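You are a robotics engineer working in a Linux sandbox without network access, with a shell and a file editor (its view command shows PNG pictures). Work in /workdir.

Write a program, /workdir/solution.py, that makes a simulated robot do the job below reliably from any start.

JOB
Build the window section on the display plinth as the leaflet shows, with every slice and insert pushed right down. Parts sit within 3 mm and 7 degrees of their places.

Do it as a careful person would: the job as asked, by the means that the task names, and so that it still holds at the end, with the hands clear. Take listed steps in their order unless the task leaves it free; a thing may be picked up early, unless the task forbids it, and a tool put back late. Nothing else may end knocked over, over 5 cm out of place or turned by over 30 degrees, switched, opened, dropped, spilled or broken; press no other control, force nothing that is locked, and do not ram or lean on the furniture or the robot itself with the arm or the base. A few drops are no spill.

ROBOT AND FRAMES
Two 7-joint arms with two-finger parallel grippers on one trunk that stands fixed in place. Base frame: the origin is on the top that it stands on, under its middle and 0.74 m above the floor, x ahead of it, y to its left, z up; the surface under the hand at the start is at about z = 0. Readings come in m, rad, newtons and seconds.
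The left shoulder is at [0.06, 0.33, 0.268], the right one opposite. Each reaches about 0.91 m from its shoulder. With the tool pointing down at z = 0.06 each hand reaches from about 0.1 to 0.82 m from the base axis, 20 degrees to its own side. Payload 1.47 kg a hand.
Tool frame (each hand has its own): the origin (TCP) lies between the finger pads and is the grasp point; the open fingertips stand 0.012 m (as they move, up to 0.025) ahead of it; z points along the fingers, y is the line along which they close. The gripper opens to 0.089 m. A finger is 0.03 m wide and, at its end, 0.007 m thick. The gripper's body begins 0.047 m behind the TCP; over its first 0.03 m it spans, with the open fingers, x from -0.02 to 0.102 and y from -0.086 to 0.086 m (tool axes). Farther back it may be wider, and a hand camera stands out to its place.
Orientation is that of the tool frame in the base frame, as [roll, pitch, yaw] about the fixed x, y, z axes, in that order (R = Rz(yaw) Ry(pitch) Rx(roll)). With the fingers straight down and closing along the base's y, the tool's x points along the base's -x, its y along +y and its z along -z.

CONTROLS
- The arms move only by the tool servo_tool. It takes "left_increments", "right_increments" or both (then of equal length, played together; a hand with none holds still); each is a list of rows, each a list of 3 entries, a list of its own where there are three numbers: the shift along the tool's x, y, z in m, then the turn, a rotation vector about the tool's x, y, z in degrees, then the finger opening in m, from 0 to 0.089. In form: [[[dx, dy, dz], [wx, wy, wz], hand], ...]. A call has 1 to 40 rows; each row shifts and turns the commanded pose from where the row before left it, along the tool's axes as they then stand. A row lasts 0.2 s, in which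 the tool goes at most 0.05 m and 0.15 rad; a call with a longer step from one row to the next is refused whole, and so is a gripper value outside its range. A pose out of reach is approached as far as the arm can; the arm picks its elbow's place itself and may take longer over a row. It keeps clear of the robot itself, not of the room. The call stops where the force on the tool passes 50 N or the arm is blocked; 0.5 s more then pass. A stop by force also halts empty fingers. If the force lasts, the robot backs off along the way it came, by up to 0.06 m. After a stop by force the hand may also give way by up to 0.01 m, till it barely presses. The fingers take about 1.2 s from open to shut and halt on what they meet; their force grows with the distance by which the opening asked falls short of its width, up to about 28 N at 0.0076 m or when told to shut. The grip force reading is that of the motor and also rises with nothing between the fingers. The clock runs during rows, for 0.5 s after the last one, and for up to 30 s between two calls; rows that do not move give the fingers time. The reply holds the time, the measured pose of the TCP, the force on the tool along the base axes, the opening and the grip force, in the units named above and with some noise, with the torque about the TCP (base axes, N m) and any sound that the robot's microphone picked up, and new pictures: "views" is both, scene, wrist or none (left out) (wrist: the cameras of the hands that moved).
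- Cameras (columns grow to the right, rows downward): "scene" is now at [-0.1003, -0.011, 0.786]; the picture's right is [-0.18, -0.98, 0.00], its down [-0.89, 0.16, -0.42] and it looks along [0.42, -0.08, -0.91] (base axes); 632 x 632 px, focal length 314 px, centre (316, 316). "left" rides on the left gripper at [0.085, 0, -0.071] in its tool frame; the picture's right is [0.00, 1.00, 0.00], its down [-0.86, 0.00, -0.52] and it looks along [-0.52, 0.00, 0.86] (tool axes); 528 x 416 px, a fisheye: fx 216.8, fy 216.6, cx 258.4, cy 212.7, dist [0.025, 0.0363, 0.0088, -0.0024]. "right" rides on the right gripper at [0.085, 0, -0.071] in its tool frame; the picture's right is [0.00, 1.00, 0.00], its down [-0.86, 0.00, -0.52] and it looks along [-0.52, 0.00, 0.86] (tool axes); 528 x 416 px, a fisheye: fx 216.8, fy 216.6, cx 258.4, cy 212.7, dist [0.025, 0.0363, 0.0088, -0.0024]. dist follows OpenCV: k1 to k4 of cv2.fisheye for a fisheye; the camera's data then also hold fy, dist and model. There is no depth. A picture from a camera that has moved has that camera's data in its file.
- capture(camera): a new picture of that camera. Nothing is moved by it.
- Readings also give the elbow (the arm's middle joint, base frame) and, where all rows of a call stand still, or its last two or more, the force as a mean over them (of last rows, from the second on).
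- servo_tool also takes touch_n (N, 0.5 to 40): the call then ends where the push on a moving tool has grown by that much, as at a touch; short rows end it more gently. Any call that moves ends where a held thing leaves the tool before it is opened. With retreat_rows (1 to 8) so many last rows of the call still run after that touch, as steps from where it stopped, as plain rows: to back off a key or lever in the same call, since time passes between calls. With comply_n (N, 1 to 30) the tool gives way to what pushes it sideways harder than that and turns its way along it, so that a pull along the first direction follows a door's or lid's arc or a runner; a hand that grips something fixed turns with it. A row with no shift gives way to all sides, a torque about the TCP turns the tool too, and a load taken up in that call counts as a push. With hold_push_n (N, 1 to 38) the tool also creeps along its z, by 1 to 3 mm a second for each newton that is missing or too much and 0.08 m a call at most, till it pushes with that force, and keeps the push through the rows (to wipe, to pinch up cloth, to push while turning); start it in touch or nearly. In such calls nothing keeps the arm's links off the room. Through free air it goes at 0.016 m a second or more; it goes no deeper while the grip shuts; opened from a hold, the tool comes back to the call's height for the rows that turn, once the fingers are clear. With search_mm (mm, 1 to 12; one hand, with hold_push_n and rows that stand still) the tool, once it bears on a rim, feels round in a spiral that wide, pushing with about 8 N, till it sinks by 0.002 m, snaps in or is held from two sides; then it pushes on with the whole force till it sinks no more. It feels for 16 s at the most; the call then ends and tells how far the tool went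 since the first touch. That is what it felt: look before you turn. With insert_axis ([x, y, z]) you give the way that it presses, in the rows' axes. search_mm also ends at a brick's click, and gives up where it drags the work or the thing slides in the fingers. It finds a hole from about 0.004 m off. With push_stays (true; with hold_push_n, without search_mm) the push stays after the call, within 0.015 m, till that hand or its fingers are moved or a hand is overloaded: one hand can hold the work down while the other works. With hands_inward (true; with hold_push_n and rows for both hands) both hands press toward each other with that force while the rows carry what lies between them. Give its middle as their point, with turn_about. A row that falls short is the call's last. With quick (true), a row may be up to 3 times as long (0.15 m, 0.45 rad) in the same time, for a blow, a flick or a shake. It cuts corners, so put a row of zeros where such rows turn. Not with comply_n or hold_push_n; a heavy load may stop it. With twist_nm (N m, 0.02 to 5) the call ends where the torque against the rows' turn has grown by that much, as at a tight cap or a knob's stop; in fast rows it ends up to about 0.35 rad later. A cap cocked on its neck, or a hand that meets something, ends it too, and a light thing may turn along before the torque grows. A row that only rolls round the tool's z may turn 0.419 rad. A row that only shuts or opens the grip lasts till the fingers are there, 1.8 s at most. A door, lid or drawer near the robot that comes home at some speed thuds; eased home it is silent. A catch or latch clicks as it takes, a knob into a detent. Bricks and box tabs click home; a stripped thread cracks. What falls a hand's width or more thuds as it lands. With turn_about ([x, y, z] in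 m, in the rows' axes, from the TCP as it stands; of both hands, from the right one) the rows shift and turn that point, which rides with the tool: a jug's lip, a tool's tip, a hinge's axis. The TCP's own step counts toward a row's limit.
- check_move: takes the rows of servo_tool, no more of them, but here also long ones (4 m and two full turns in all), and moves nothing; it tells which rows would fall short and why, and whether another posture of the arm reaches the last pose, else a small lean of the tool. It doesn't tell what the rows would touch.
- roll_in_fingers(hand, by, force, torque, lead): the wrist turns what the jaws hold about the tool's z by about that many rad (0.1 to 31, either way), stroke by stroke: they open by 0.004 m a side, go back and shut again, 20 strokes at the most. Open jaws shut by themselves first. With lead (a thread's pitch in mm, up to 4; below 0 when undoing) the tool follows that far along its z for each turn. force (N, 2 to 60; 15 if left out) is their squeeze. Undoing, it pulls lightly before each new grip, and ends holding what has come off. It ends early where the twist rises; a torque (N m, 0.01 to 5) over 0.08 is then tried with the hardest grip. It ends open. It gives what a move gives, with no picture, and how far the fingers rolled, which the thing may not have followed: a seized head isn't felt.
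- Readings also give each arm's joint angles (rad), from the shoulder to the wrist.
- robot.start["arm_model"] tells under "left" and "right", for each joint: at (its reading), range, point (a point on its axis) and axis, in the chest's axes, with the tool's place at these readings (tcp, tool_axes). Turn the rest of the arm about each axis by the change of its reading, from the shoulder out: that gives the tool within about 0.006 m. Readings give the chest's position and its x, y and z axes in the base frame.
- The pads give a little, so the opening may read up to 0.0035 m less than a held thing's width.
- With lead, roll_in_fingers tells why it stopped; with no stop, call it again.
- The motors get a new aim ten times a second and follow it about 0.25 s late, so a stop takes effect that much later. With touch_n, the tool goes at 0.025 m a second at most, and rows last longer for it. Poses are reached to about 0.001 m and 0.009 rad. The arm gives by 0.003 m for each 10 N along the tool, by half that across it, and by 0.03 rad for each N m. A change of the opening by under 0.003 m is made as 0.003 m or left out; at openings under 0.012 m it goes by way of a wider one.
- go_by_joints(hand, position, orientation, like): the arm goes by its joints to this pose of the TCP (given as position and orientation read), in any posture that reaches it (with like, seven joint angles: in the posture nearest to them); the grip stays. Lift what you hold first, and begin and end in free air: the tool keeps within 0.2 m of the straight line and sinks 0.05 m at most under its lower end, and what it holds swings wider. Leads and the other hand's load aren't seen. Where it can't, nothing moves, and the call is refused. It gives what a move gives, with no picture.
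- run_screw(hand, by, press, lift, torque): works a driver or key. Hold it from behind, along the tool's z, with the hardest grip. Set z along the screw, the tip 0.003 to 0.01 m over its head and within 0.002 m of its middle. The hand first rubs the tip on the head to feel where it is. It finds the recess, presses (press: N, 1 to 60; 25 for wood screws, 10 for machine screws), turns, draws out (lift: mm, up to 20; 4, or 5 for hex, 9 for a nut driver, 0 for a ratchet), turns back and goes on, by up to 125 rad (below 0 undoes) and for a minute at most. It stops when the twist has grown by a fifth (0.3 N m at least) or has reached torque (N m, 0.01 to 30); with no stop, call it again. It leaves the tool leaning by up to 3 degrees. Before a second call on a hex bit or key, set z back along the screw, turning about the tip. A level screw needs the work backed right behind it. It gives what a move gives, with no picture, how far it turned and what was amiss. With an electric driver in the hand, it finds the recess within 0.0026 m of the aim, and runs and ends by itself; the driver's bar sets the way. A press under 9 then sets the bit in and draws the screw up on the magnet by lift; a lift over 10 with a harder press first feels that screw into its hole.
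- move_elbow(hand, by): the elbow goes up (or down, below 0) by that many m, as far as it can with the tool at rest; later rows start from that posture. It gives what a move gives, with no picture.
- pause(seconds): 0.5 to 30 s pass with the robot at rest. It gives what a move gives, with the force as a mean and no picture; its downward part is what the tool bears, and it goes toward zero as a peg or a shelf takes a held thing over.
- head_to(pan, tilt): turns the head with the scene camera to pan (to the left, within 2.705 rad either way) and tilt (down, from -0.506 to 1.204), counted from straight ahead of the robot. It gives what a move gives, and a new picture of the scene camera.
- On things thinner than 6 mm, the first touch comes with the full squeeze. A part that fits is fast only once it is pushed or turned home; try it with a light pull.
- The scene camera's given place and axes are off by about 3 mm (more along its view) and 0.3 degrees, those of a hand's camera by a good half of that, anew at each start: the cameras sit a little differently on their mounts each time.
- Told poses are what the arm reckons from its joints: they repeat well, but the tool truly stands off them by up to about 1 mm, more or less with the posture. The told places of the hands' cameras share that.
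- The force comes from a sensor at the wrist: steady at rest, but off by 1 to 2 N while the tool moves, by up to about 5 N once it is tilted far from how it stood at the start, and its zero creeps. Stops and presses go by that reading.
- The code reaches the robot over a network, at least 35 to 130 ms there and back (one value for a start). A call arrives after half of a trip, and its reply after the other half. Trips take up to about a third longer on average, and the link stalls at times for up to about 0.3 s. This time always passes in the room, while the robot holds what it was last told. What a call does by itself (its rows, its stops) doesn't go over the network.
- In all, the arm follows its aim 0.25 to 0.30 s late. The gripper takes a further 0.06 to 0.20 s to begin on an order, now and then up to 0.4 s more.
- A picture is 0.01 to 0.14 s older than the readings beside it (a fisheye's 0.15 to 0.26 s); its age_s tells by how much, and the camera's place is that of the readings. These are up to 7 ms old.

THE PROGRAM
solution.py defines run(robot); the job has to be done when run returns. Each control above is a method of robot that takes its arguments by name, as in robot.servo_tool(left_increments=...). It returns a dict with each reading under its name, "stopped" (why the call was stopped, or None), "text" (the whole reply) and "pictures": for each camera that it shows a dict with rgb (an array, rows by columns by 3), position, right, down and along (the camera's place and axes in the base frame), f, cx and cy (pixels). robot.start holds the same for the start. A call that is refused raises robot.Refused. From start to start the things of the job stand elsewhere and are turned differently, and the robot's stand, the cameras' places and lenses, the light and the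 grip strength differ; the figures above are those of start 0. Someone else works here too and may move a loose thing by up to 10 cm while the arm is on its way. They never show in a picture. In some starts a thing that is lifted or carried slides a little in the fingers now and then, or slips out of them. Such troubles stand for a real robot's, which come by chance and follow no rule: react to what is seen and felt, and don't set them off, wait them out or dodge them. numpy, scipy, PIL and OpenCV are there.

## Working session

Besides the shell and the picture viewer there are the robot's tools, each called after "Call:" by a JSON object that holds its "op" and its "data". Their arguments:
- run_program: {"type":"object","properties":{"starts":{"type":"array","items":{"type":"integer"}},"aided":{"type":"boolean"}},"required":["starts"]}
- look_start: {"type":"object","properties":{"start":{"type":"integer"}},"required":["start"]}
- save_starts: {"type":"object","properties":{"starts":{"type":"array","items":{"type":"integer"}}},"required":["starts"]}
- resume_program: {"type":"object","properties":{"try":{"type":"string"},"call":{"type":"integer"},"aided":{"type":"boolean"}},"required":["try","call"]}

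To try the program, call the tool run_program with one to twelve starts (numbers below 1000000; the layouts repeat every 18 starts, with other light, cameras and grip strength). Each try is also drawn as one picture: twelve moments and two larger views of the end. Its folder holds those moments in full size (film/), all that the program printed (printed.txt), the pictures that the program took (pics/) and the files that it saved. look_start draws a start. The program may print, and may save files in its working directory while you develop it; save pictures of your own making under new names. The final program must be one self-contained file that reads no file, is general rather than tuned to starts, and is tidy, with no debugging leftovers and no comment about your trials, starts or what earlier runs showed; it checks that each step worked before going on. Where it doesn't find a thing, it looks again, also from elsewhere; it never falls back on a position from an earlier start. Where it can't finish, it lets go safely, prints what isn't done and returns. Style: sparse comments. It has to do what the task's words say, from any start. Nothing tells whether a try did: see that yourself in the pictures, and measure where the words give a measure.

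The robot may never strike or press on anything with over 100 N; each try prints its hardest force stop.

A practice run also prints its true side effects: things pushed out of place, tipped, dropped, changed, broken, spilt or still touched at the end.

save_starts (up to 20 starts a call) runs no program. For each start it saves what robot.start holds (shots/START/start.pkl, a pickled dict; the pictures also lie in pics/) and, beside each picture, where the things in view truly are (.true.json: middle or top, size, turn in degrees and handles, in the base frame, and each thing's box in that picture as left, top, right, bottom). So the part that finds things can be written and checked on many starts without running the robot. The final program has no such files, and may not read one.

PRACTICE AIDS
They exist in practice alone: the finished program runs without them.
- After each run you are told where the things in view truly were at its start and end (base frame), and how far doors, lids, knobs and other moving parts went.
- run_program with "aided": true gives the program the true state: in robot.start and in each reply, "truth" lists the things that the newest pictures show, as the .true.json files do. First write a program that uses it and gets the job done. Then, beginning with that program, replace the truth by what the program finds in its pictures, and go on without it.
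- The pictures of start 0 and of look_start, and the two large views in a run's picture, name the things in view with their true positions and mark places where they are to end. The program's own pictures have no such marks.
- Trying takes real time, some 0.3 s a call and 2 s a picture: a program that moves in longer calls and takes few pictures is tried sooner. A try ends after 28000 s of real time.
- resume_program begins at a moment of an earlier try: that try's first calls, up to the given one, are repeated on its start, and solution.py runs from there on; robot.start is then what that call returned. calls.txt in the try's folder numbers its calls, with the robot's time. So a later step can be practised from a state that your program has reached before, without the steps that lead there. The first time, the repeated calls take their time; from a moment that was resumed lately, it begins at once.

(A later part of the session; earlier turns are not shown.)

```bash
cd /workdir/dev; cat job.py
```

```text
# ---------------------------------------------------------------- the job

# Waypoints (mm along the plinth's axes, from the part's place) that keep a part off its neighbours on the way down.
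ENTRY = {'frame': [(3, 0, 14), (0, 0, 14)], 'sash': [(0, -3, 14), (0, 0, 14)], 'bead': [(2.5, -2.5, 14), (0, 0, 14)],
         'glazing': [(-1.5, -2.5, 15), (-1.5, 0, 15), (-1.5, 0, 5), (0.3, 0, 5)]}
SURVEYS = [[(0.26, 0.50, 135, 0), (0.48, 0.44, 90, -15), (0.45, 0.18, 90, -15), (0.22, 0.13, 180, -10)],
           [(0.20, 0.52, 180, -15), (0.40, 0.55, 180, 0), (0.40, 0.32, 135, -15), (0.32, 0.08, 90, 0)]]
SEARCH_ORDER = ['holder', 'sash', 'frame', 'cill', 'glazing', 'bead', 'square steel', 'wide steel', *SLOTS]
WHOLE_BENCH = np.array([[0.0, -0.68], [0.72, 0.58]])
LEVEL = [4 * MM, 4 * MM, 0.1 * MM, 0.01 * DEG, 0.01 * DEG, 8 * DEG]
LOOSE = [3 * MM, 3 * MM, 3 * MM, 2 * DEG, 2 * DEG, 4 * DEG]
SNUG = [0.7 * MM, 0.7 * MM, 0.5 * MM, 0.5 * DEG, 0.5 * DEG, 1 * DEG]
IN_SLOT = [3 * MM, 3 * MM, 0.1 * MM, 2 * DEG, 2 * DEG, 3 * DEG]
TUMBLED = [5 * MM, 5 * MM, 5 * MM, 8 * DEG, 8 * DEG, 8 * DEG]
CLOSE = (8, 5, 3, 2, 1.5)
SURE = 0.45
LEANS = range(-90, 91, 15)

# Finger opening (mm) for pressing a part down, and the most that may take (N).
PRESSES = {'square steel': (22, 44), 'wide steel': (22, 44), 'yellow foam': (14, 44), 'green foam': (14, 44),
           'bridge': (0, 10), 'bead': (6, 10)}

Plan = collections.namedtuple('Plan', 'cost arm grasp pick put end short final')


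class Mishap(Exception):
    """A step went wrong in a way that a new attempt may mend."""


def is_insert(name):
    return SEATS[name][0] != 'plinth'


def either_way_up(name, T):
    """T and, for a part that is the same upside down, that pose too; the more upright one first."""
    turned = [T @ pose((0, 0, SHAPES[name].height), rot(EX * math.pi))]
    return sorted([T] + turned * (SHAPES[name].turns > 1 or name == 'glazing'), key=lambda T: -T[2, 2])


def best_of(matches):
    return max(matches, key=lambda found: found[1], default=(None, 0.0))


class Job:
    def __init__(self, robot):
        self.robot, self.state = robot, dict(robot.start)
        self.arms = [Arm(robot, side, self.state) for side in ('right', 'left')]
        self.arm, self.held = self.arms[0], None
        self.where, self.last_seen, self.built = {}, {}, []

    # ---- the bench as it is known

    def things(self, but=(), near=None):
        things = [(T, SHAPES[name].boxes) for name, T in self.where.items() if name not in but]
        things.append((self.where['plinth'], SLAB))
        return [thing for thing in things if near is None or np.linalg.norm(thing[0][:3, 3] - near[:3, 3]) < 0.25]

    def room(self, but=()):
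        return solids(self.things(but) + [BENCH])

    def routes(self, start, goal, name=None, held=None):
        tops = [heights(T, SHAPES[part].boxes)[1] for part, T in self.where.items() if part in SEATS and part != name]
        load = [(held, SHAPES[name].boxes)] if name else []
        return routes(start, goal, self.room([name]), max(0.128, max(tops, default=0) + 0.014), load)

    def seats(self, name):
        host, x, y = SEATS[name]
        T, turns = self.where[host], SHAPES[name].turns
        at = apply(T, (x * MM, y * MM, 0))
        return [flat(at[0], at[1], yaw_of(T) + 2 * math.pi * k / turns, DECK) for k in range(turns)]

    def nearest_seat(self, name, T):
        return min(self.seats(name), key=lambda seat: np.linalg.norm(seat - T))

    def error(self, name, T):
        """How far the part at T is off its place: sideways, upward and in angle."""
        seat, shape = self.nearest_seat(name, T), SHAPES[name]
        off = shape.middle(T) - shape.middle(seat)
        return np.hypot(*off[:2]), off[2], np.linalg.norm(rotvec(seat[:3, :3].T @ T[:3, :3]))

    def seated(self, name, T):
        sideways, up, angle = self.error(name, T)
        return sideways < (2.3 if name == 'bridge' else 3) * MM and up < 2 * MM and angle < 5.5 * DEG

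    def started(self, name, T):
        """Whether all that the part needs is a push."""
        sideways, up, angle = self.error(name, T)
        if is_insert(name):
            return sideways < 5 * MM and up < SHAPES[SEATS[name][0]].height and angle < 8 * DEG
        return name in PRESSES and up < 12 * MM and self.seated(name, raised(T, -up))

    def forget(self, name):
        self.last_seen[name] = SHAPES[name].middle(self.where.pop(name))

    # ---- moving about

    def go(self, T, name=None):
        arm = self.arm
        for stops in self.routes((arm.aim, arm.turn), posture(arm, T)[0], name, self.held):
            if arm.reaches(stops):
                return arm.follow(stops, 0.8 if name else 1.0)
        return False

    def park(self):
        arm, T = self.arm, tool_at((0.30, self.arm.sign * 0.52, 0.30), self.arm.sign * math.pi / 2)
        if np.linalg.norm(arm.aim - T) > 0.1 and not self.go(T):
            arm.home()

    def use(self, arm):
        """Park the other arm, and take this arm's own reckoning of the plinth."""
        if arm is not self.arm:
            self.park()
        self.arm = arm
        if arm.plinth is not None:
            change = arm.plinth @ inv(self.where['plinth'])
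            for name in ['plinth', *self.built]:
                self.where[name] = change @ self.where[name]

    # ---- looking

    def survey(self, stations):
        views, sign = [], self.arm.sign
        self.arm.opening = WIDEST
        for x, y, yaw, lean in stations:
            if any(self.go(tool_at((x, sign * y, z), sign * yaw * DEG, lean * DEG)) for z in (0.24, 0.33)):
                views.append(self.arm.look())
        return views

    def circle(self, p, z, headings, back=0.03):
        """Pictures of the point p from those of the headings that can be reached."""
        poses = [tool_at(np.r_[p[:2], z] - rot(EZ * yaw) @ EX * back, yaw) for yaw in headings]
        poses.sort(key=lambda T: posture(self.arm, T)[0][1])
        ends = [abs(posture(self.arm, T)[0][1] - self.arm.turn) for T in (poses[0], poses[-1])]
        return [self.arm.look() for T in poses[::1 if ends[0] < ends[1] else -1] if self.go(T)]

    def around(self, p, z, first, back):
        """As circle, all the way round, with the help of the other arm where this one doesn't reach."""
        views = []
        for arm in sorted(self.arms, key=lambda arm: -arm.sign * p[1] - 0.4 * (arm is self.arm)):
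            if len(views) < 2:
                self.use(arm)
                arm.opening = WIDEST
                views += self.circle(p, z, first + np.arange(4) * math.pi / 2, back)
        return views

    def side_view(self, name, T):
        """One more picture of the part at T, from a quarter turn away."""
        arm, shape = self.arm, SHAPES[name]
        p = np.r_[shape.middle(T)[:2], max(0.15, heights(T, shape.boxes)[1] + 0.04)]
        poses = [tool_at(p, arm.turn + k * 70 * DEG) for k in (-1, 1)]
        poses.sort(key=lambda T: posture(arm, T)[1] + abs(posture(arm, T)[0][1] - arm.turn))
        return [arm.look()] if any(map(self.go, poses)) else []

    def match(self, name, views, guesses, sigma, reaches=CLOSE):
        """The best of the poses that the guesses lead to, and the share of its edges that the pictures show."""
        found = []
        for guess in guesses if views else ():
            P = apply(guess, SHAPES[name].points[::20])
            near = sorted(views, key=lambda v: -v.sees(P) / np.linalg.norm(v.T[:3, 3] - P.mean(0)))[:5]
            T, share, count = fit(near, SHAPES[name], guess, sigma, reaches, blockers=self.things([name], guess))
            found.append((T, share * min(1, count / 50)))
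        return best_of(found)

    def locate(self, name, views, area, base=0.0):
        """The best match of a thing standing on the bench, or of a part from the holder in its slot."""
        if name in SLOTS:
            holders = [self.where['holder'] @ flat(0, 0, turn) for turn in (0, math.pi) if 'holder' in self.where]
            return self.match(name, views, [T @ SLOTS[name] for T in holders], IN_SLOT)
        others = self.things([name, *SLOTS] if name == 'holder' else [name])[:-1 if base else None] + POSTS
        found = [(*self.match(name, views, [guess], LEVEL, (5, 3, 2, 1.5)), score)
                 for score, guess in candidates(views, SHAPES[name], *area, others, count=6, base=base)]
        return max(found, key=lambda f: f[1] + f[2] / 2)[:2]

    def search(self, name, views, area):
        """The best match of a part that may have come to rest anywhere and anyhow."""
        shape, found = SHAPES[name], [self.locate(name, views, area)]
        if found[0][1] < 0.65:
            seat = self.seats(name)[0]
            if np.all((area[0] < seat[:2, 3]) & (seat[:2, 3] < area[1])):
                lifts = np.arange(0, 60 if name in PRESSES else 15, 6) * MM
                matches = [self.match(name, views, [raised(seat, lift)], LOOSE) for lift in lifts]
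                found += [(T, share) for T, share in matches if T[2, 3] > DECK - 3 * MM]
            found.append(self.locate(name, views, area, DECK))
            for guesses in tumbled(views, shape, *area, self.things([name]) + POSTS):
                found.append(self.match(name, views, guesses, TUMBLED))
        return best_of(found)

    def take_stock(self, views):
        for name in SEARCH_ORDER:
            if name not in self.where:
                T, share = self.locate(name, views, WHOLE_BENCH)
                if share > 0.38:
                    self.where[name] = T

    def prepare(self):
        for arm in self.arms:
            arm.home()
        self.state.update(self.robot.head_to(pan=0.0, tilt=1.1))
        scene, plinth = View(self.state['pictures']['scene'], Camera()), SHAPES['plinth']
        self.where['leaflet'] = leaflet_in(scene)
        self.where['plinth'] = candidates([scene], plinth, (0.05, -0.35), (0.55, 0.35), cell=3 * MM)[0][1]
        views = []
        for arm in self.arms:
            self.use(arm)
            wide = self.survey(SURVEYS[0])
            p = apply(self.where['plinth'], (0, -0.03, 0))
            close = self.circle(p, 0.15, np.array([0, 0.5, 1]) * math.pi * arm.sign, 0.0)
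            close += self.circle(p, 0.06, np.array([0, 0.5]) * math.pi * arm.sign, -0.02)
            middle = self.where['plinth'][:2, 3]
            rough = candidates(close, plinth, middle - 0.03, middle + 0.03)[0][1]
            arm.plinth = calibrate(close + wide, calibrate(close, rough))
            if fit(close, plinth, arm.plinth, LEVEL, (1.5,))[1] < SURE:
                raise Mishap('the plinth is not to be seen')
            self.use(arm)
            views += close + wide
        self.where['leaflet'] = self.match('leaflet', views, [self.where['leaflet']], LEVEL, (12, 8, 5, 3))[0]
        self.take_stock(views)
        if any(name not in self.where for name in SEATS):
            for arm in self.arms[::-1]:
                self.use(arm)
                views += self.survey(SURVEYS[1])
            self.take_stock(views)

    def follow_holder(self, views, area):
        old, (T, share) = self.where['holder'], self.locate('holder', views, area)
        if share > SURE:
            change = T @ flat(0, 0, math.pi * (T[:2, 0] @ old[:2, 0] < 0)) @ inv(old)
            for name in {'holder', *SLOTS} & set(self.where) - set(self.built):
                self.where[name] = change @ self.where[name]

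    def find(self, name):
        """Search round the place where the part was last seen, or else the whole bench."""
        shape, p, views = SHAPES[name], self.last_seen.pop(name, None), []
        if p is None:
            for arm in sorted(self.arms, key=lambda arm: arm is not self.arm):
                self.use(arm)
                views += self.survey(SURVEYS[0] + SURVEYS[1][::-1])
            p = shape.middle(self.search(name, views, WHOLE_BENCH)[0])
        views, area = self.around(p, 0.17, 0, 0.03) or views, p[:2] + [[-0.16], [0.16]]
        if not views:
            raise Mishap('it is out of reach')
        if name in SLOTS and 'holder' in self.where:
            self.follow_holder(views, area)
        T, share = self.search(name, views, area)
        if share > 0.3 and (share < 0.65 or not upright(T) or T[2, 3] > 8 * MM):
            self.where[name] = T
            views += self.around(shape.middle(T), heights(T, shape.boxes)[1] + 0.09, math.pi / 4, 0.06)
            del self.where[name]
            T, share = self.match(name, views, look_alikes(shape, T), LOOSE)
        if share < SURE:
            raise Mishap('it is not to be seen')
        self.where[name] = either_way_up(name, T)[0]

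    # ---- choosing a way

    def free_spot(self, name, arm):
        """A place on the bench where the part can be set down and taken anew."""
        others, T = solids(self.things([name])), self.where[name]
        spots = [flat(x, arm.sign * y) for x in np.arange(0.26, 0.5, 0.04) for y in np.arange(0.04, 0.5, 0.04)]
        probe = [np.array([[-0.02, -0.02, 0], [0.02, 0.02, 0.2]])]
        return min(spots, key=lambda S: 0.1 * np.linalg.norm(S[:3, 3] - T[:3, 3]) -
                   min(0.09, clearance(solids([(S, probe)]), others)))

    def grasps(self, name, room):
        """The ways to take the part as it is, each with how poor it is."""
        starts = either_way_up(name, self.where[name])
        by_foot = starts[0][2, 2] < -0.3
        for T, (rank, grip), flip, lean in itertools.product(starts, enumerate(GRIPS[name]), (0, 180), LEANS):
            grasp = Grasp(SHAPES[name], T, grip, flip, lean, by_foot)
            if T[2, 2] < -0.5 and not by_foot or min(posture(arm, T @ grasp.G)[1] for arm in self.arms) > 6:
                continue
            lift = grasp.back_off(room)
            if lift is not None and grasp.room(T, POST_SOLIDS) > 0 and grasp.holds():
                yield grasp, 0.3 * rank + 40 * max(0, 0.012 - grasp.room(T, room)) + 60 * lift

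    def ends(self, name, grasp, room, spot):
        """Where the part may go next: the pose, how far short of it to let go, whether it is its place, the detour."""
        standing, headings = upright(grasp.start), [spot @ flat(0, 0, k * math.pi / 4) for k in range(8)]
        if name == 'bridge' or standing and (grasp.thin or name not in SLOTS):
            for seat in self.seats(name):
                short = grasp.short(seat, room)
                if short is not None and (short < 14 * MM or name in SLOTS or is_insert(name)):
                    yield seat, short, True, 0
        rests = [(grasp.laid(side), 12) for side in (-1, 1) if not standing] + [(np.eye(4), 2)] * (name != 'bridge')
        for (rest, detour), S in itertools.product(rests, headings):
            if (rest @ grasp.G)[2, 2] < -0.4 and grasp.room(raised(S @ rest, detour * MM), room) > 7 * MM:
                yield S @ rest, grasp.short(S @ rest, room) or 0.0, False, detour

    def plans(self, name):
        room, found = self.room([name]), []
        spots = {arm: self.free_spot(name, arm) for arm in self.arms}
        for (grasp, poor), arm in itertools.product(self.grasps(name, room), self.arms):
            pick, effort = posture(arm, grasp.start @ grasp.G)
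            effort += poor + max(0, -arm.sign * grasp.start[1, 3])
            for end, short, final, detour in self.ends(name, grasp, room, spots[arm]) if effort < 7 else ():
                put, strain = posture(arm, raised(end @ grasp.G, short))
                cost = effort + strain + 10 * short + 0.05 * abs(pick[1] - put[1]) + detour
                found.append(Plan(cost, arm, grasp, pick, put, end, short, final))
        return sorted(found, key=lambda plan: plan.cost)

    def choose(self, name):
        """The easiest plan that an arm can follow, with its ways to the part and on from there."""
        ways, checks = {}, 0
        for plan in self.plans(name):
            arm, grasp = plan.arm, plan.grasp
            if checks > 80:
                break
            self.use(arm)
            if (arm, grasp) not in ways:
                ways[arm, grasp] = None
                for stops in itertools.islice(self.routes((arm.aim, arm.turn), plan.pick), 2):
                    checks += 1
                    if arm.reaches(stops):
                        ways[arm, grasp] = stops
                        break
            there = ways[arm, grasp]
            for onward in itertools.islice(self.routes(plan.pick, plan.put, name, inv(grasp.G)), 2) if there else ():
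                checks += 1
                if arm.reaches(there + onward):
                    return plan, there, onward
        self.forget(name)
        raise Mishap('no arm can take it')

    # ---- handling

    def take(self, name, plan, there):
        arm, grasp, expected = plan.arm, plan.grasp, plan.grasp.start
        arm.opening = grasp.wide
        over = (grasp.over(expected), plan.pick[1])
        if not arm.follow(there[:-1] + [over]):
            raise Mishap('the arm was stopped on its way')
        views, sigma = [arm.look()], LEVEL
        if name in SLOTS or not upright(expected):
            views, sigma = views + self.side_view(name, expected), IN_SLOT
            self.go(over[0])
        T, share = self.match(name, views, [expected], sigma)
        if share < SURE:
            self.forget(name)
            raise Mishap('it is not where it was')
        self.where[name] = T
        if grasp.room(T, self.room([name])) < -0.5 * MM:
            raise Mishap('it has shifted')
        if arm.settle(grasp.over(T)):
            arm.move(T @ grasp.G, 0.3, touch_n=4)
        if np.linalg.norm((arm.T - T @ grasp.G)[:3, 3]) < 4 * MM:
            arm.grip(grasp.opening)
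            if self.holding(grasp):
                slip = inv(arm.T) @ T @ grasp.G
                self.held = pose(slip[:3, 3] * (1, 0, 1), rot(rotvec(slip[:3, :3]) * EY)) @ inv(grasp.G)
                self.forget(name)
                return T
            arm.grip(grasp.wide)
        arm.move(grasp.over(T), 0.3)
        self.forget(name)
        raise Mishap('the fingers missed it')

    def holding(self, grasp):
        return max(grasp.opening + 1.2 * MM, grasp.width - 10 * MM) < self.arm.gap < grasp.width + 4 * MM

    def check_hold(self, grasp):
        if not self.holding(grasp):
            raise Mishap('it slipped out of the fingers')

    def track(self, name, grasp):
        """Look at the part in the hand and take in how it has slid."""
        arm, shape, view = self.arm, SHAPES[name], self.arm.look()
        self.check_hold(grasp)
        if grasp.thin:
            self.held = edge_on(view, shape, arm.T, self.held)
        else:
            self.held = in_hand(view, shape, arm.T, self.held, self.things(near=arm.T))
        return view

    def sight(self, name, plan):
        """Where the part has to end, as seen from above that place."""
        view, host = self.track(name, plan.grasp), SEATS[name][0]
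        if not plan.final:
            return plan.end
        end, blockers = self.nearest_seat(name, plan.end), self.things([host])[:-1]
        blockers.append((self.arm.T @ self.held, SHAPES[name].boxes))
        doubt = [MM, MM, 0.3 * MM, 1e-4, 1e-4, 0.5 * DEG]
        T, share, count = fit([view], SHAPES[host], self.where[host], doubt, (4, 3, 2, 1.5), blockers=blockers)
        if share > 0.4 and count > 40:
            end = T @ inv(self.where[host]) @ end
            end[2, 3] = DECK
        elif is_insert(name):
            raise Mishap(f'the {host} is not in its place')
        return end

    def hover(self, name, end):
        """The height over end at which the part is clear of everything round that place."""
        part = solids([(end, SHAPES[name].boxes)])
        tops = [heights(T, [box])[1] for T, boxes in self.things(near=end) for box in boxes
                if clearance(solids([(T, [box])]), part) < 4.5 * MM]
        return max(0.03, *tops, 0.03) + 6 * MM - heights(end, SHAPES[name].boxes)[0]

    def push(self, goal, limit):
        """Creep down to goal or till the force passes the limit; tells how far off its middle the foot then bears."""
        for _, force, torque in self.arm.creep(goal):
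            if force[2] > limit:
                foot = (self.arm.T @ self.held - self.arm.T)[:3, 3]
                return np.cross(EZ, torque - np.cross(foot, force)) / force[2]
        return np.zeros(3)

    def lower(self, name, plan, hover):
        """Bring the part down in its place, an insert far enough into its chamber to stand there."""
        arm, bias, axes = self.arm, np.zeros(3), self.where['plinth'][:3, :3]
        insert, mouth = plan.final and is_insert(name), SHAPES[SEATS[name][0]].height
        stop = max(plan.short, mouth - 24 * MM) if insert else plan.short
        path = [np.array([x * MM, y * MM, max(z * MM, stop)]) for x, y, z in ENTRY.get(name, []) if plan.final]
        path.append(np.r_[path[-1][:2] if path else (0, 0), mouth + 3 * MM if insert else stop or -3 * MM])
        for _ in range(6):
            end = self.sight(name, plan)
            goal = shifted(end @ inv(self.held), bias)
            arm.settle(shifted(goal, axes @ np.r_[path[0][:2], hover]))
            arm.tare()
            all(arm.move(shifted(goal, axes @ p), 0.1, touch_n=8) for p in path)
            self.check_hold(plan.grasp)
            lever = self.push(raised(goal, stop), 6 if insert else 12)
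            if name == 'bridge' and plan.final and (arm.T @ self.held - end)[2, 3] < stop + 10 * MM:
                return arm.relax()
            self.track(name, plan.grasp)
            off = (arm.T @ self.held - end)[:3, 3]
            if insert and off[2] < mouth - 1.8 * MM:
                self.push(raised(arm.T, stop - off[2]), 30)
                off = (arm.T @ self.held - end)[:3, 3]
            arm.relax()
            if off[2] < (mouth - 5 * MM if insert else stop + (2 if plan.final else 4) * MM):
                if not stop or insert or not plan.final or np.hypot(*off[:2]) < 2.3 * MM:
                    return
            bias = 0.7 * bias - unit(lever) * 1.5 * MM
            hover = min(hover, off[2] + 6 * MM) if insert else hover
            arm.move(raised(arm.aim, hover - off[2]), 0.2)
        raise Mishap('it does not go in')

    def release(self, name, grasp):
        arm = self.arm
        self.where[name], self.held = arm.T @ self.held, None
        arm.grip(min(WIDEST, grasp.width + 4 * MM))
        arm.rise(grasp.over(self.where[name])[2, 3] - (self.where[name] @ grasp.G)[2, 3] + 5 * MM)

    def abandon(self, name, grasp, origin):
        """Set the part down where it came from, if it is still in the fingers."""
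        arm = self.arm
        self.state.update(self.robot.pause(seconds=1))
        with contextlib.suppress(Mishap):
            self.check_hold(grasp)
            self.go(raised(origin @ inv(self.held), 0.03), name)
            self.track(name, grasp)
            if np.linalg.norm((arm.T @ self.held - origin)[:2, 3]) < 0.02:
                arm.settle(raised(origin @ inv(self.held), 0.03))
            arm.move(raised(arm.aim, -heights(arm.T @ self.held, SHAPES[name].boxes)[0] - 2 * MM), 0.1, touch_n=5)
            self.release(name, grasp)
            return self.forget(name)
        self.last_seen[name], self.held = arm.T[:3, 3], None

    def inspect(self, name, guesses, sigma):
        """See how the part stands now that the hand has left it."""
        views = [self.arm.look()]
        T, share = self.match(name, views, guesses, sigma)
        if share < SURE or name in SLOTS or not (self.seated(name, T) or self.started(name, T)):
            views += self.side_view(name, guesses[0])
            T, share = self.match(name, views, guesses, sigma)
        if share < SURE:
            self.forget(name)
            raise Mishap('it did not stay where it was put')
        self.where[name] = T

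    def transfer(self, name):
        plan, there, onward = self.choose(name)
        arm, grasp = plan.arm, plan.grasp
        origin = self.take(name, plan, there)
        try:
            if not arm.move(raised(arm.aim, onward[0][0][2, 3] - arm.aim[2, 3]), 0.4):
                raise Mishap('the lift was cut short')
            self.track(name, grasp)
            if not arm.follow(onward[1:-1], 0.8):
                raise Mishap('the carry was cut short')
            self.track(name, grasp)
            hover = self.hover(name, plan.end)
            if not arm.move(raised(plan.end @ inv(self.held), hover), 0.5):
                raise Mishap('the carry was cut short')
            self.lower(name, plan, hover)
        except Mishap:
            self.abandon(name, grasp, origin)
            raise
        self.release(name, grasp)
        if not plan.final:
            self.forget(name)
        elif is_insert(name):
            self.inspect(name, [raised(plan.end, self.where[name][2, 3] - DECK)], SNUG)
        else:
            self.inspect(name, [self.where[name], plan.end] if plan.short else [self.where[name]], LOOSE)

    def press(self, name):
        """Push a started part right down with the fingertips; tells whether they got there."""
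        arm, T, height, plinth = self.arm, self.where[name], SHAPES[name].height, self.where['plinth']
        top, narrow, limit = apply(T, (0, 0, height)), 'steel' not in name, PRESSES[name][1]
        arm.opening = PRESSES[name][0] * MM
        at = np.r_[top[:2], DECK + height + tip_ahead(arm.opening)] - narrow * 7.5 * MM * plinth[:3, 1]
        poses = [tool_at(at, yaw_of(plinth) + yaw * DEG) for yaw in ((90, 270) if narrow else (45, 135, 225, 315))]
        poses.sort(key=lambda P: posture(arm, P)[1] + 0.1 * abs(posture(arm, P)[0][1] - arm.turn))
        proud = top[2] - DECK - height
        home = next((P for P in poses if self.go(raised(P, proud + 0.025))), None)
        if home is None:
            raise Mishap('no way to press it')
        if arm.move(raised(home, proud + 6 * MM), 0.2, touch_n=4):
            arm.settle(raised(home, proud + 6 * MM))
        arm.tare()
        felt = [0.0]
        for left, force, _ in arm.creep(raised(home, -0.7 * MM if narrow else -1.5 * MM)):
            felt.append(force[2])
            if force[2] > limit or left < 2.5 * MM and force[2] > np.median(felt[-5:]) + 3:
                break
        proud = max(0.0, arm.T[2, 3] - home[2, 3])
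        arm.relax()
        arm.rise(0.04)
        self.where[name] = raised(self.nearest_seat(name, T), proud)
        self.inspect(name, [self.where[name], T if is_insert(name) else raised(T, DECK + proud - T[2, 3])], SNUG)
        return proud < 1.2 * MM

    def install(self, name):
        pressed, mishaps = not is_insert(name), collections.Counter()
        for _ in range(24):
            try:
                if name not in self.where:
                    self.find(name)
                T = self.where[name]
                if pressed and self.seated(name, T):
                    self.where[name] = self.nearest_seat(name, T)
                    return self.built.append(name)
                if self.started(name, T):
                    pressed = self.press(name) or not is_insert(name)
                else:
                    self.transfer(name)
            except Mishap as mishap:
                print(f'{name}: {mishap}')
                mishaps[str(mishap)] += 1
                if mishaps[str(mishap)] > 5:
                    break
        raise Mishap(f'the {name} could not be fitted')

    def review(self):
        """Look over the whole section, and fit again what has come out of its place."""
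        views = self.around(apply(self.where['plinth'], (0, -0.03, 0)), 0.17, 0, 0.03)
        for name in SEATS:
            T, share = self.match(name, views, [self.where[name]], LOOSE)


def run(robot):
    job = Job(robot)
    try:
        job.prepare()
        for name in SEATS:
            job.install(name)
    except Mishap as mishap:
        print(f'Stopped: {mishap}.')
    job.park()
    missing = [name for name in SEATS if name not in job.built]
    print(f'Not done: {", ".join(missing)}.' if missing else 'The window section is built.')
```

```bash
cd /workdir/dev; cat harness.py; cat T.py J.py ed.py t24.py t26.py show.py
```

```text
# ================= DEV HARNESS =================
import pickle, glob, sys, time as _time, traceback
np.set_printoptions(precision=1, suppress=True, linewidth=200)
NAMES = {'cill': 'cill slice', 'frame': 'frame slice', 'sash': 'sash slice', 'square steel': 'square steel insert', 'wide steel': 'wide steel insert', 'yellow foam': 'yellow foam insert', 'green foam': 'green foam insert', 'glazing': 'glazing slice', 'bridge': 'blue glazing bridge', 'bead': 'bead slice', 'plinth': 'display plinth', 'holder': 'insert holder', 'leaflet': 'leaflet'}
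OPT = dict(last=None, drop={}, verbose=True)
#OPTS
LOG, SHOTS, TRUTH, CUR, SHORT = [], [], {}, {}, []
_print = print
def log(*a):
    LOG.append(f'[{CUR["robot"].n} {CUR["job"].state["time"]:.0f}] ' + ' '.join(f'{x:.2f}' if isinstance(x, float) else str(x) for x in a))
def print(*a):
    log('PRINT', *a); SHORT.append(' '.join(map(str, a)))
def dpose(A, B):
    D = inv(B) @ A
    return np.r_[D[:3, 3] / MM, rotvec(D[:3, :3]) / DEG]
def vs(name, T):
    t = TRUTH.get(NAMES[name])
    if not t or T is None: return ''
    if name == 'leaflet': return f'err {(apply(T, (0, 0.15, 0)) - t["centre"]) / MM} {yaw_of(T) / DEG - t["yaw"]:.1f}'
    e = (SHAPES[name].middle(T) - t['centre']) / MM
    if name == 'plinth': e[2] = 0
    return f'err {e} yaw {wrap(yaw_of(T) - t["yaw"] * DEG, 2 * math.pi / SHAPES[name].turns) / DEG:.1f} tilt {math.degrees(math.acos(np.clip(T[2, 2], -1, 1))):.0f}/{t["tilt"]}'

class Counter:
    def __init__(self, robot):
        self.robot, self.n, self.start, self.Refused = robot, 0, robot.start, robot.Refused
    def __getattr__(self, k):
        def call(**kw):
            self.n += 1
            r = getattr(self.robot, k)(**kw)
            if r.get('pictures'): TRUTH.update({t['name']: t for t in r.get('truth', [])})
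            if r.get('stopped'): log('   stop:', r['stopped'][:70], 'z', r[CUR['job'].arm.side + '_position'][2] / MM) if 'changed by as' not in r['stopped'] else 0
            if r.get('sound'): log('   sound:', r['sound'])
            return r
        return call

_look = Arm.look
def look(arm):
    v = _look(arm); job = CUR['job']
    f = sys._getframe(1); st = []
    while f:
        if f.f_code.co_name in Job.__dict__: st.append(f.f_code.co_name)
        f = f.f_back
    SHOTS.append(dict(tag='/'.join(st[::-1][1 if CUR.get('name') else 0:]) + ' ' + CUR.get('name', ''), hand=arm.side, pic=arm.state['pictures'][arm.side], mount=arm.camera.mount.copy(), gain=arm.camera.gain,
                      where=dict(job.where), held=job.held, truth=dict(TRUTH), call=CUR['robot'].n, state={k: x for k, x in arm.state.items() if k != 'pictures'}))
    return v
Arm.look = look

_creep = Arm.creep
def creep(arm, goal):
    rec = []
    try:
        for left, F, M in _creep(arm, goal):
            rec.append(f'{left / MM:.1f}:{F[2]:.0f}'); yield left, F, M
    finally:
        if rec: log('   creep', ' '.join(rec), 'side', F[:2], 'xy', (arm.T[:2, 3] - goal[:2, 3]) / MM, 'gap', arm.gap / MM)
Arm.creep = creep

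def wrap_method(name, after):
    old = getattr(Job, name)
    def new(self, *a, **k):
        before = self.held
        r = old(self, *a, **k); after(self, r, before, *a); return r
    setattr(Job, name, new)
def _match(self, r, b, name, views, guesses, *a):
    if sys._getframe(2).f_code.co_name not in ('locate', 'search') and r[0] is not None: log('  match', sys._getframe(2).f_code.co_name, name, len(views), 'q', float(r[1]), 'moved', dpose(r[0], guesses[0]), vs(name, r[0]))
wrap_method('match', _match)
wrap_method('locate', lambda self, r, b, name, *a: log('  locate', name, 'q', float(r[1]), None if r[0] is None else r[0][:3, 3] / MM, vs(name, r[0])))
wrap_method('search', lambda self, r, b, name, *a: log('  search', name, 'q', float(r[1]), vs(name, r[0])))
wrap_method('choose', lambda self, r, b, name: log('---', name, r[0].arm.side, f'cost {r[0].cost:.1f} w {r[0].grasp.width} lean {math.atan2(-r[0].pick[0][2, 0], -r[0].pick[0][2, 2]) / DEG:.0f}->{math.atan2(-r[0].put[0][2, 0], -r[0].put[0][2, 2]) / DEG:.0f} yaw {r[0].pick[1] / DEG:.0f}->{r[0].put[1] / DEG:.0f} short {r[0].short / MM:.0f} final {r[0].final} up {r[0].end[2, 2]:.0f}'))
wrap_method('track', lambda self, r, b, name, g: log('  track', name, 'slid', dpose(self.held @ inv(b), np.eye(4)), 'q', CUR.get('inq'), vs(name, self.arm.T @ self.held), 'gap', self.arm.gap / MM))
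wrap_method('sight', lambda self, r, b, name, plan: log('  sight', name, dpose(r, plan.end), 'q', CUR.get('qs')[-1:]))
_fit = fit
def fit(*a, **k):
    r = _fit(*a, **k); CUR['qs'] = CUR.get('qs', [])[-15:] + [round(r[1], 2)]; return r
_in_hand = in_hand
def in_hand(*a):
    CUR['qs'] = []; r = _in_hand(*a); CUR['inq'] = max(CUR['qs']); return r
_go = Job.go
def go(self, T, name=None):
    r = _go(self, T, name)
    if not r: log('   no go', self.arm.side, T[:3, 3] / MM, round(heading(T) / DEG), sys._getframe(1).f_code.co_name)
    return r
Job.go = go
_push = Job.push
def push(self, goal, limit):
    r = _push(self, goal, limit); log('   lever', r[:2] / MM, 'limit', limit); return r
Job.push = push

def drop(job, name, rng):
    plan, there, onward = job.choose(name); arm = plan.arm
    origin = job.take(name, plan, there)
    low = 0.019 if name in SLOTS else 0.008
    arm.move(raised(arm.aim, low + rng.uniform(0, 0.03)), 0.4)
    a = rng.uniform(0, 6.28); lean = {'cill': 40, 'frame': 50, 'sash': 45, 'square steel': 27, 'wide steel': 26, 'glazing': 24, 'bead': 15}.get(name, 8) * rng.uniform(0.9, 1.3)
    d = np.array([math.cos(a), math.sin(a), 0])
    if name in ('glazing', 'cill'): d = origin[:3, 0 if name == 'glazing' else 1] * np.sign(d[0])
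    if name not in SLOTS: arm.move(raised(arm.aim, 0.025), 0.4)
    arm.move(pose(arm.aim[:3, 3], rot(d * lean * DEG) @ arm.aim[:3, :3]), 0.4)
    if name not in SLOTS: arm.move(raised(arm.aim, 0.004 - heights(arm.T @ job.held, SHAPES[name].boxes)[0]), 0.3)
    arm.grip(plan.grasp.wide + 0.01); job.held = None
    arm.rise(0.1)
    p = job.last_seen[name]
    job.arm.opening = WIDEST
    return p

def drops(job):
    rng = np.random.default_rng(int(job.where['plinth'][0, 3] * 1e6))
    for name in OPT['drops']:
        CUR['name'] = name
        try:
            p = drop(job, name, rng)
        except Mishap as e:
            print(name, e); continue
        log('DROPPED', name)
        for k in range(6):
            try:
                if name not in job.where: job.find(name)
                log('FOUND', name, job.where[name][:3, 3] / MM, vs(name, job.where[name]))
                if upright(job.where[name]): SHORT.append(f'{name} up {k}'); break
                if name == 'bridge': break
                job.transfer(name)
            except Mishap as e:
                print(name, e)
        else:
            SHORT.append(f'{name} FAILED')

def run(robot):
    robot = Counter(robot); job = Job(robot); CUR.update(robot=robot, job=job); t0 = _time.time()
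    try:
        if robot.start['time'] > 0:
            f = sorted(glob.glob(f'/workdir/runs/*/snap_*_{robot.start["time"]:.1f}.pkl'))[-1]
            robot.n = int(f.split('_')[-2])
            mine, arms, k, tr = pickle.load(open(f, 'rb'))
            job.__dict__.update(mine); job.arm = job.arms[k]; TRUTH.update(tr)
            for arm, d in zip(job.arms, arms):
                arm.camera.__dict__.update(d.pop('camera')); arm.__dict__.update(d)
        else:
            job.prepare()
            for arm in job.arms: log(arm.side, vs('plinth', arm.plinth), 'mount', arm.camera.mount[:3, 3] / MM)
        if OPT.get('drops'): return drops(job)
        for name in SEATS:
            if OPT['last'] == 'prepare': break
            if name in job.built: continue
            CUR['name'] = name
            pickle.dump(({k: v for k, v in job.__dict__.items() if k not in ('robot', 'state', 'arms', 'arm')},
                         [{k: (v.__dict__ if k == 'camera' else v) for k, v in a.__dict__.items() if k not in ('robot', 'state')} for a in job.arms], job.arms.index(job.arm), TRUTH),
                        open(f'snap_{name.replace(" ", "")}_{robot.n}_{job.state["time"]:.1f}.pkl', 'wb'))
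            job.install(name)
            if name == OPT['last']: break
        else:
            CUR['name'] = 'end'
            if hasattr(job, 'review'): job.review()
            job.park()
    except Mishap as e:
        print('Stopped:', e)
    except Exception:
        print(traceback.format_exc()[-900:])
    finally:
        pickle.dump(SHOTS, open('shots.pkl', 'wb'))
        open('log.txt', 'w').write('\n'.join(LOG) + '\n')
        _print('; '.join(SHORT), '| built', len(job.built), f'real {_time.time() - t0:.0f}')
import sys,time,pickle,glob
for f in ['core','parts','vision','arm']: exec(open(f'/workdir/dev/{f}.py').read())
import vt
np.set_printoptions(precision=1,suppress=True,linewidth=200)
NAMES = {'cill': 'cill slice', 'frame': 'frame slice', 'sash': 'sash slice', 'square steel': 'square steel insert', 'wide steel': 'wide steel insert', 'yellow foam': 'yellow foam insert', 'green foam': 'green foam insert', 'glazing': 'glazing slice', 'bridge': 'blue glazing bridge', 'bead': 'bead slice', 'plinth': 'display plinth'}
def tpose(st,n):
    t=vt.truth(st)[NAMES.get(n,n)]; return flat(*t['centre'][:2],t['yaw']*DEG,t['foot_top_z'][0])
NAMES.update(holder='insert holder',leaflet='leaflet')
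def toolof(st,h): return pose(st[h+'_position'],Rotation.from_euler('xyz',st[h+'_orientation']).as_matrix())
def mkview(s,cams):
    h=s['hand']; c=cams.setdefault(h,Camera())
    if 'mount' in s: c.mount[:]=s['mount']
    if s.get('gain') is not None: c.gain=s['gain']
    if not h: return View(s['pic'],c)
    st=s['state']
    return View(s['pic'],c,(toolof(st,h),finger_boxes(st[h+'_finger_gap'])))
def err(T,Q,turns=1): return np.r_[(T[:2,3]-Q[:2,3])*1e3, wrap(yaw_of(T)-yaw_of(Q),2*math.pi/turns)/DEG]
def dpose(A,B):
    D=inv(B)@A; return np.r_[D[:3,3]/MM,rotvec(D[:3,:3])/DEG]
def overlay(v,shape,T,size=70,k=3,blockers=(),c=None):
    idx,P,g,d,w=measure(v,shape,T,2,blockers)
    c=v.project(shape.middle(T)) if c is None else c
    x,y=np.clip(c.astype(int),size,np.array(v.rgb.shape[1::-1])-size)
    im=cv2.resize(np.clip(v.rgb[y-size:y+size,x-size:x+size],0,255).astype(np.uint8),None,fx=k,fy=k,interpolation=cv2.INTER_CUBIC)
    for p,dd,ww in zip(v.project(P),d,w):
        q=((p-[x-size,y-size]+0.5)*k-0.5).round().astype(int)
        cv2.circle(im,tuple(map(int,q)),0,(0,255,255) if abs(dd)<0.8 and ww>0.25 else (255,0,255),-1)
    return im
def montage(ims,n=4,name='a'):
    ims=list(ims)
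    while len(ims)%n: ims.append(0*ims[0])
    vt.save(np.vstack([np.hstack(ims[i:i+n]) for i in range(0,len(ims),n)]),name)

_truth=vt.truth
def fulltruth(run):
    st=int(run.split('start')[1]); T=_truth(st)
    for s in pickle.load(open(run+'/shots.pkl','rb')):
        for t in s.get('state',{}).get('truth',[]): T.setdefault(t['name'],t)
    vt.truth=lambda st: T
exec(open('/workdir/dev/T.py').read())
for f in ['plan','job']: exec(open(f'/workdir/dev/{f}.py').read())
class FakeRobot:
    def __init__(s,start): s.start=start
def snapjob(f):
    st=pickle.load(open('/workdir/shots/0/start.pkl','rb'))
    job=Job(FakeRobot(st))
    mine, arms, k, tr = pickle.load(open(f,'rb'))
    job.__dict__.update(mine); job.arm = job.arms[k]
    for arm, d in zip(job.arms, arms):
        arm.camera.__dict__.update(d.pop('camera')); arm.__dict__.update(d)
    return job
def sub(s,old,new):
    assert s.count(old)>=1, old
    return s.replace(old,new)
def between(s,a,b,new):
    i=s.index(a); j=s.index(b,i); return s[:i]+new+s[j:]
exec(open('J.py').read())
D=pickle.load(open('../v/drops.pkl','rb'))
job=Job(FakeRobot(pickle.load(open('/workdir/shots/0/start.pkl','rb'))))
sel=[int(a) for a in sys.argv[1:]] or range(len(D)); ims=[]
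TUMBLED=[5*MM]*3+[8*DEG]*3
for i in sel:
    d=D[i]; t=d['t']; name=d['name']; shape=SHAPES[name]
    cams={}; views=[mkview(s,cams) for s in d['first']]; job.where=dict(d['first'][0]['where'])
    for e in D[:i]:
        if e['st']==d['st']: job.where.pop(e['name'],None)
    t0=time.time(); area=d['p'][:2]+[[-0.16],[0.16]]
    F=tumbled(views,shape,*area,job.things([name])); t1=time.time()
    out=[job.match(name,views,G,TUMBLED) for G in F]
    def show(T,q): return f'q {q:.2f} err {(shape.middle(T)-t["centre"])/MM} tilt {math.acos(T[2,2])/DEG:.0f}/{t["tilt"]} yaw {yaw_of(T)/DEG:.0f}/{t["yaw"]}'
    b=max(out,key=lambda o:o[1]); t2=time.time()
    v2=[mkview(s,cams) for s in d['second']]
    L=look_alikes(shape,b[0])
    R1=[job.match(name,views,[g],LOOSE) for g in L]; R2=[job.match(name,v2,[g],LOOSE) for g in L]
    print(i,name,show(*b),[f'{o[1]:.2f}' for o in out],f'{t1-t0:.0f}s {t2-t1:.0f}s\n    ',' '.join(f'{r[1]:.2f}' for r in R1),'|',' '.join(f'{r[1]:.2f}' for r in R2),show(*max(R2,key=lambda r:r[1])),flush=True)
exec(open('J.py').read())
D=pickle.load(open('../v/drops.pkl','rb'))
job=Job(FakeRobot(pickle.load(open('/workdir/shots/0/start.pkl','rb'))))
sel=[int(a) for a in sys.argv[1:]] or range(len(D))
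def lean(T): return round(math.atan2(-T[2,0],-T[2,2])/DEG)
for i in sel:
    d=D[i]; t=d['t']; name=d['name']; shape=SHAPES[name]
    cams={}; views=[mkview(s,cams) for s in d['first']]; job.where=dict(d['first'][0]['where'])
    for e in D[:i]:
        if e['st']==d['st']: job.where.pop(e['name'],None)
    t0=time.time(); area=d['p'][:2]+[[-0.16],[0.16]]
    T,q=job.search(name,views,area); t1=time.time()
    for n in SEATS:
        if n==name: break
        job.where[n]=job.seats(n)[0]
    job.where[name]=either_way_up(name,T)[0]
    P=job.plans(name)
    print(i,name,f'q {q:.2f} err {(shape.middle(T)-t["centre"])/MM} tilt {t["tilt"]} {t1-t0:.0f}s {time.time()-t1:.0f}s n {len(P)}',
      *[f'| {p.cost:.1f} {p.arm.side[0]} w{p.grasp.width/MM:.0f} {lean(p.pick[0])}>{lean(p.put[0])} up{p.end[2,2]:.0f} s{p.short/MM:.0f} {"F" if p.final else ""}' for p in P[:1]],flush=True)
import sys,vt,numpy as np,cv2
run=sys.argv[1]; S=vt.load(run)
keys=sys.argv[2].split(',')
sel=[s for s in S if any(k in s['tag'] for k in keys)]
ims=[]
for s in sel[:12]:
    im=s['pic']['rgb'][20:380,60:460].copy(); cv2.putText(im,s['tag'],(3,14),0,0.5,(255,0,255),1); ims.append(im)
while len(ims)%4: ims.append(0*ims[0])
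vt.save(np.vstack([np.hstack(ims[i:i+4]) for i in range(0,len(ims),4)]))
print([s['tag'] for s in sel])
```

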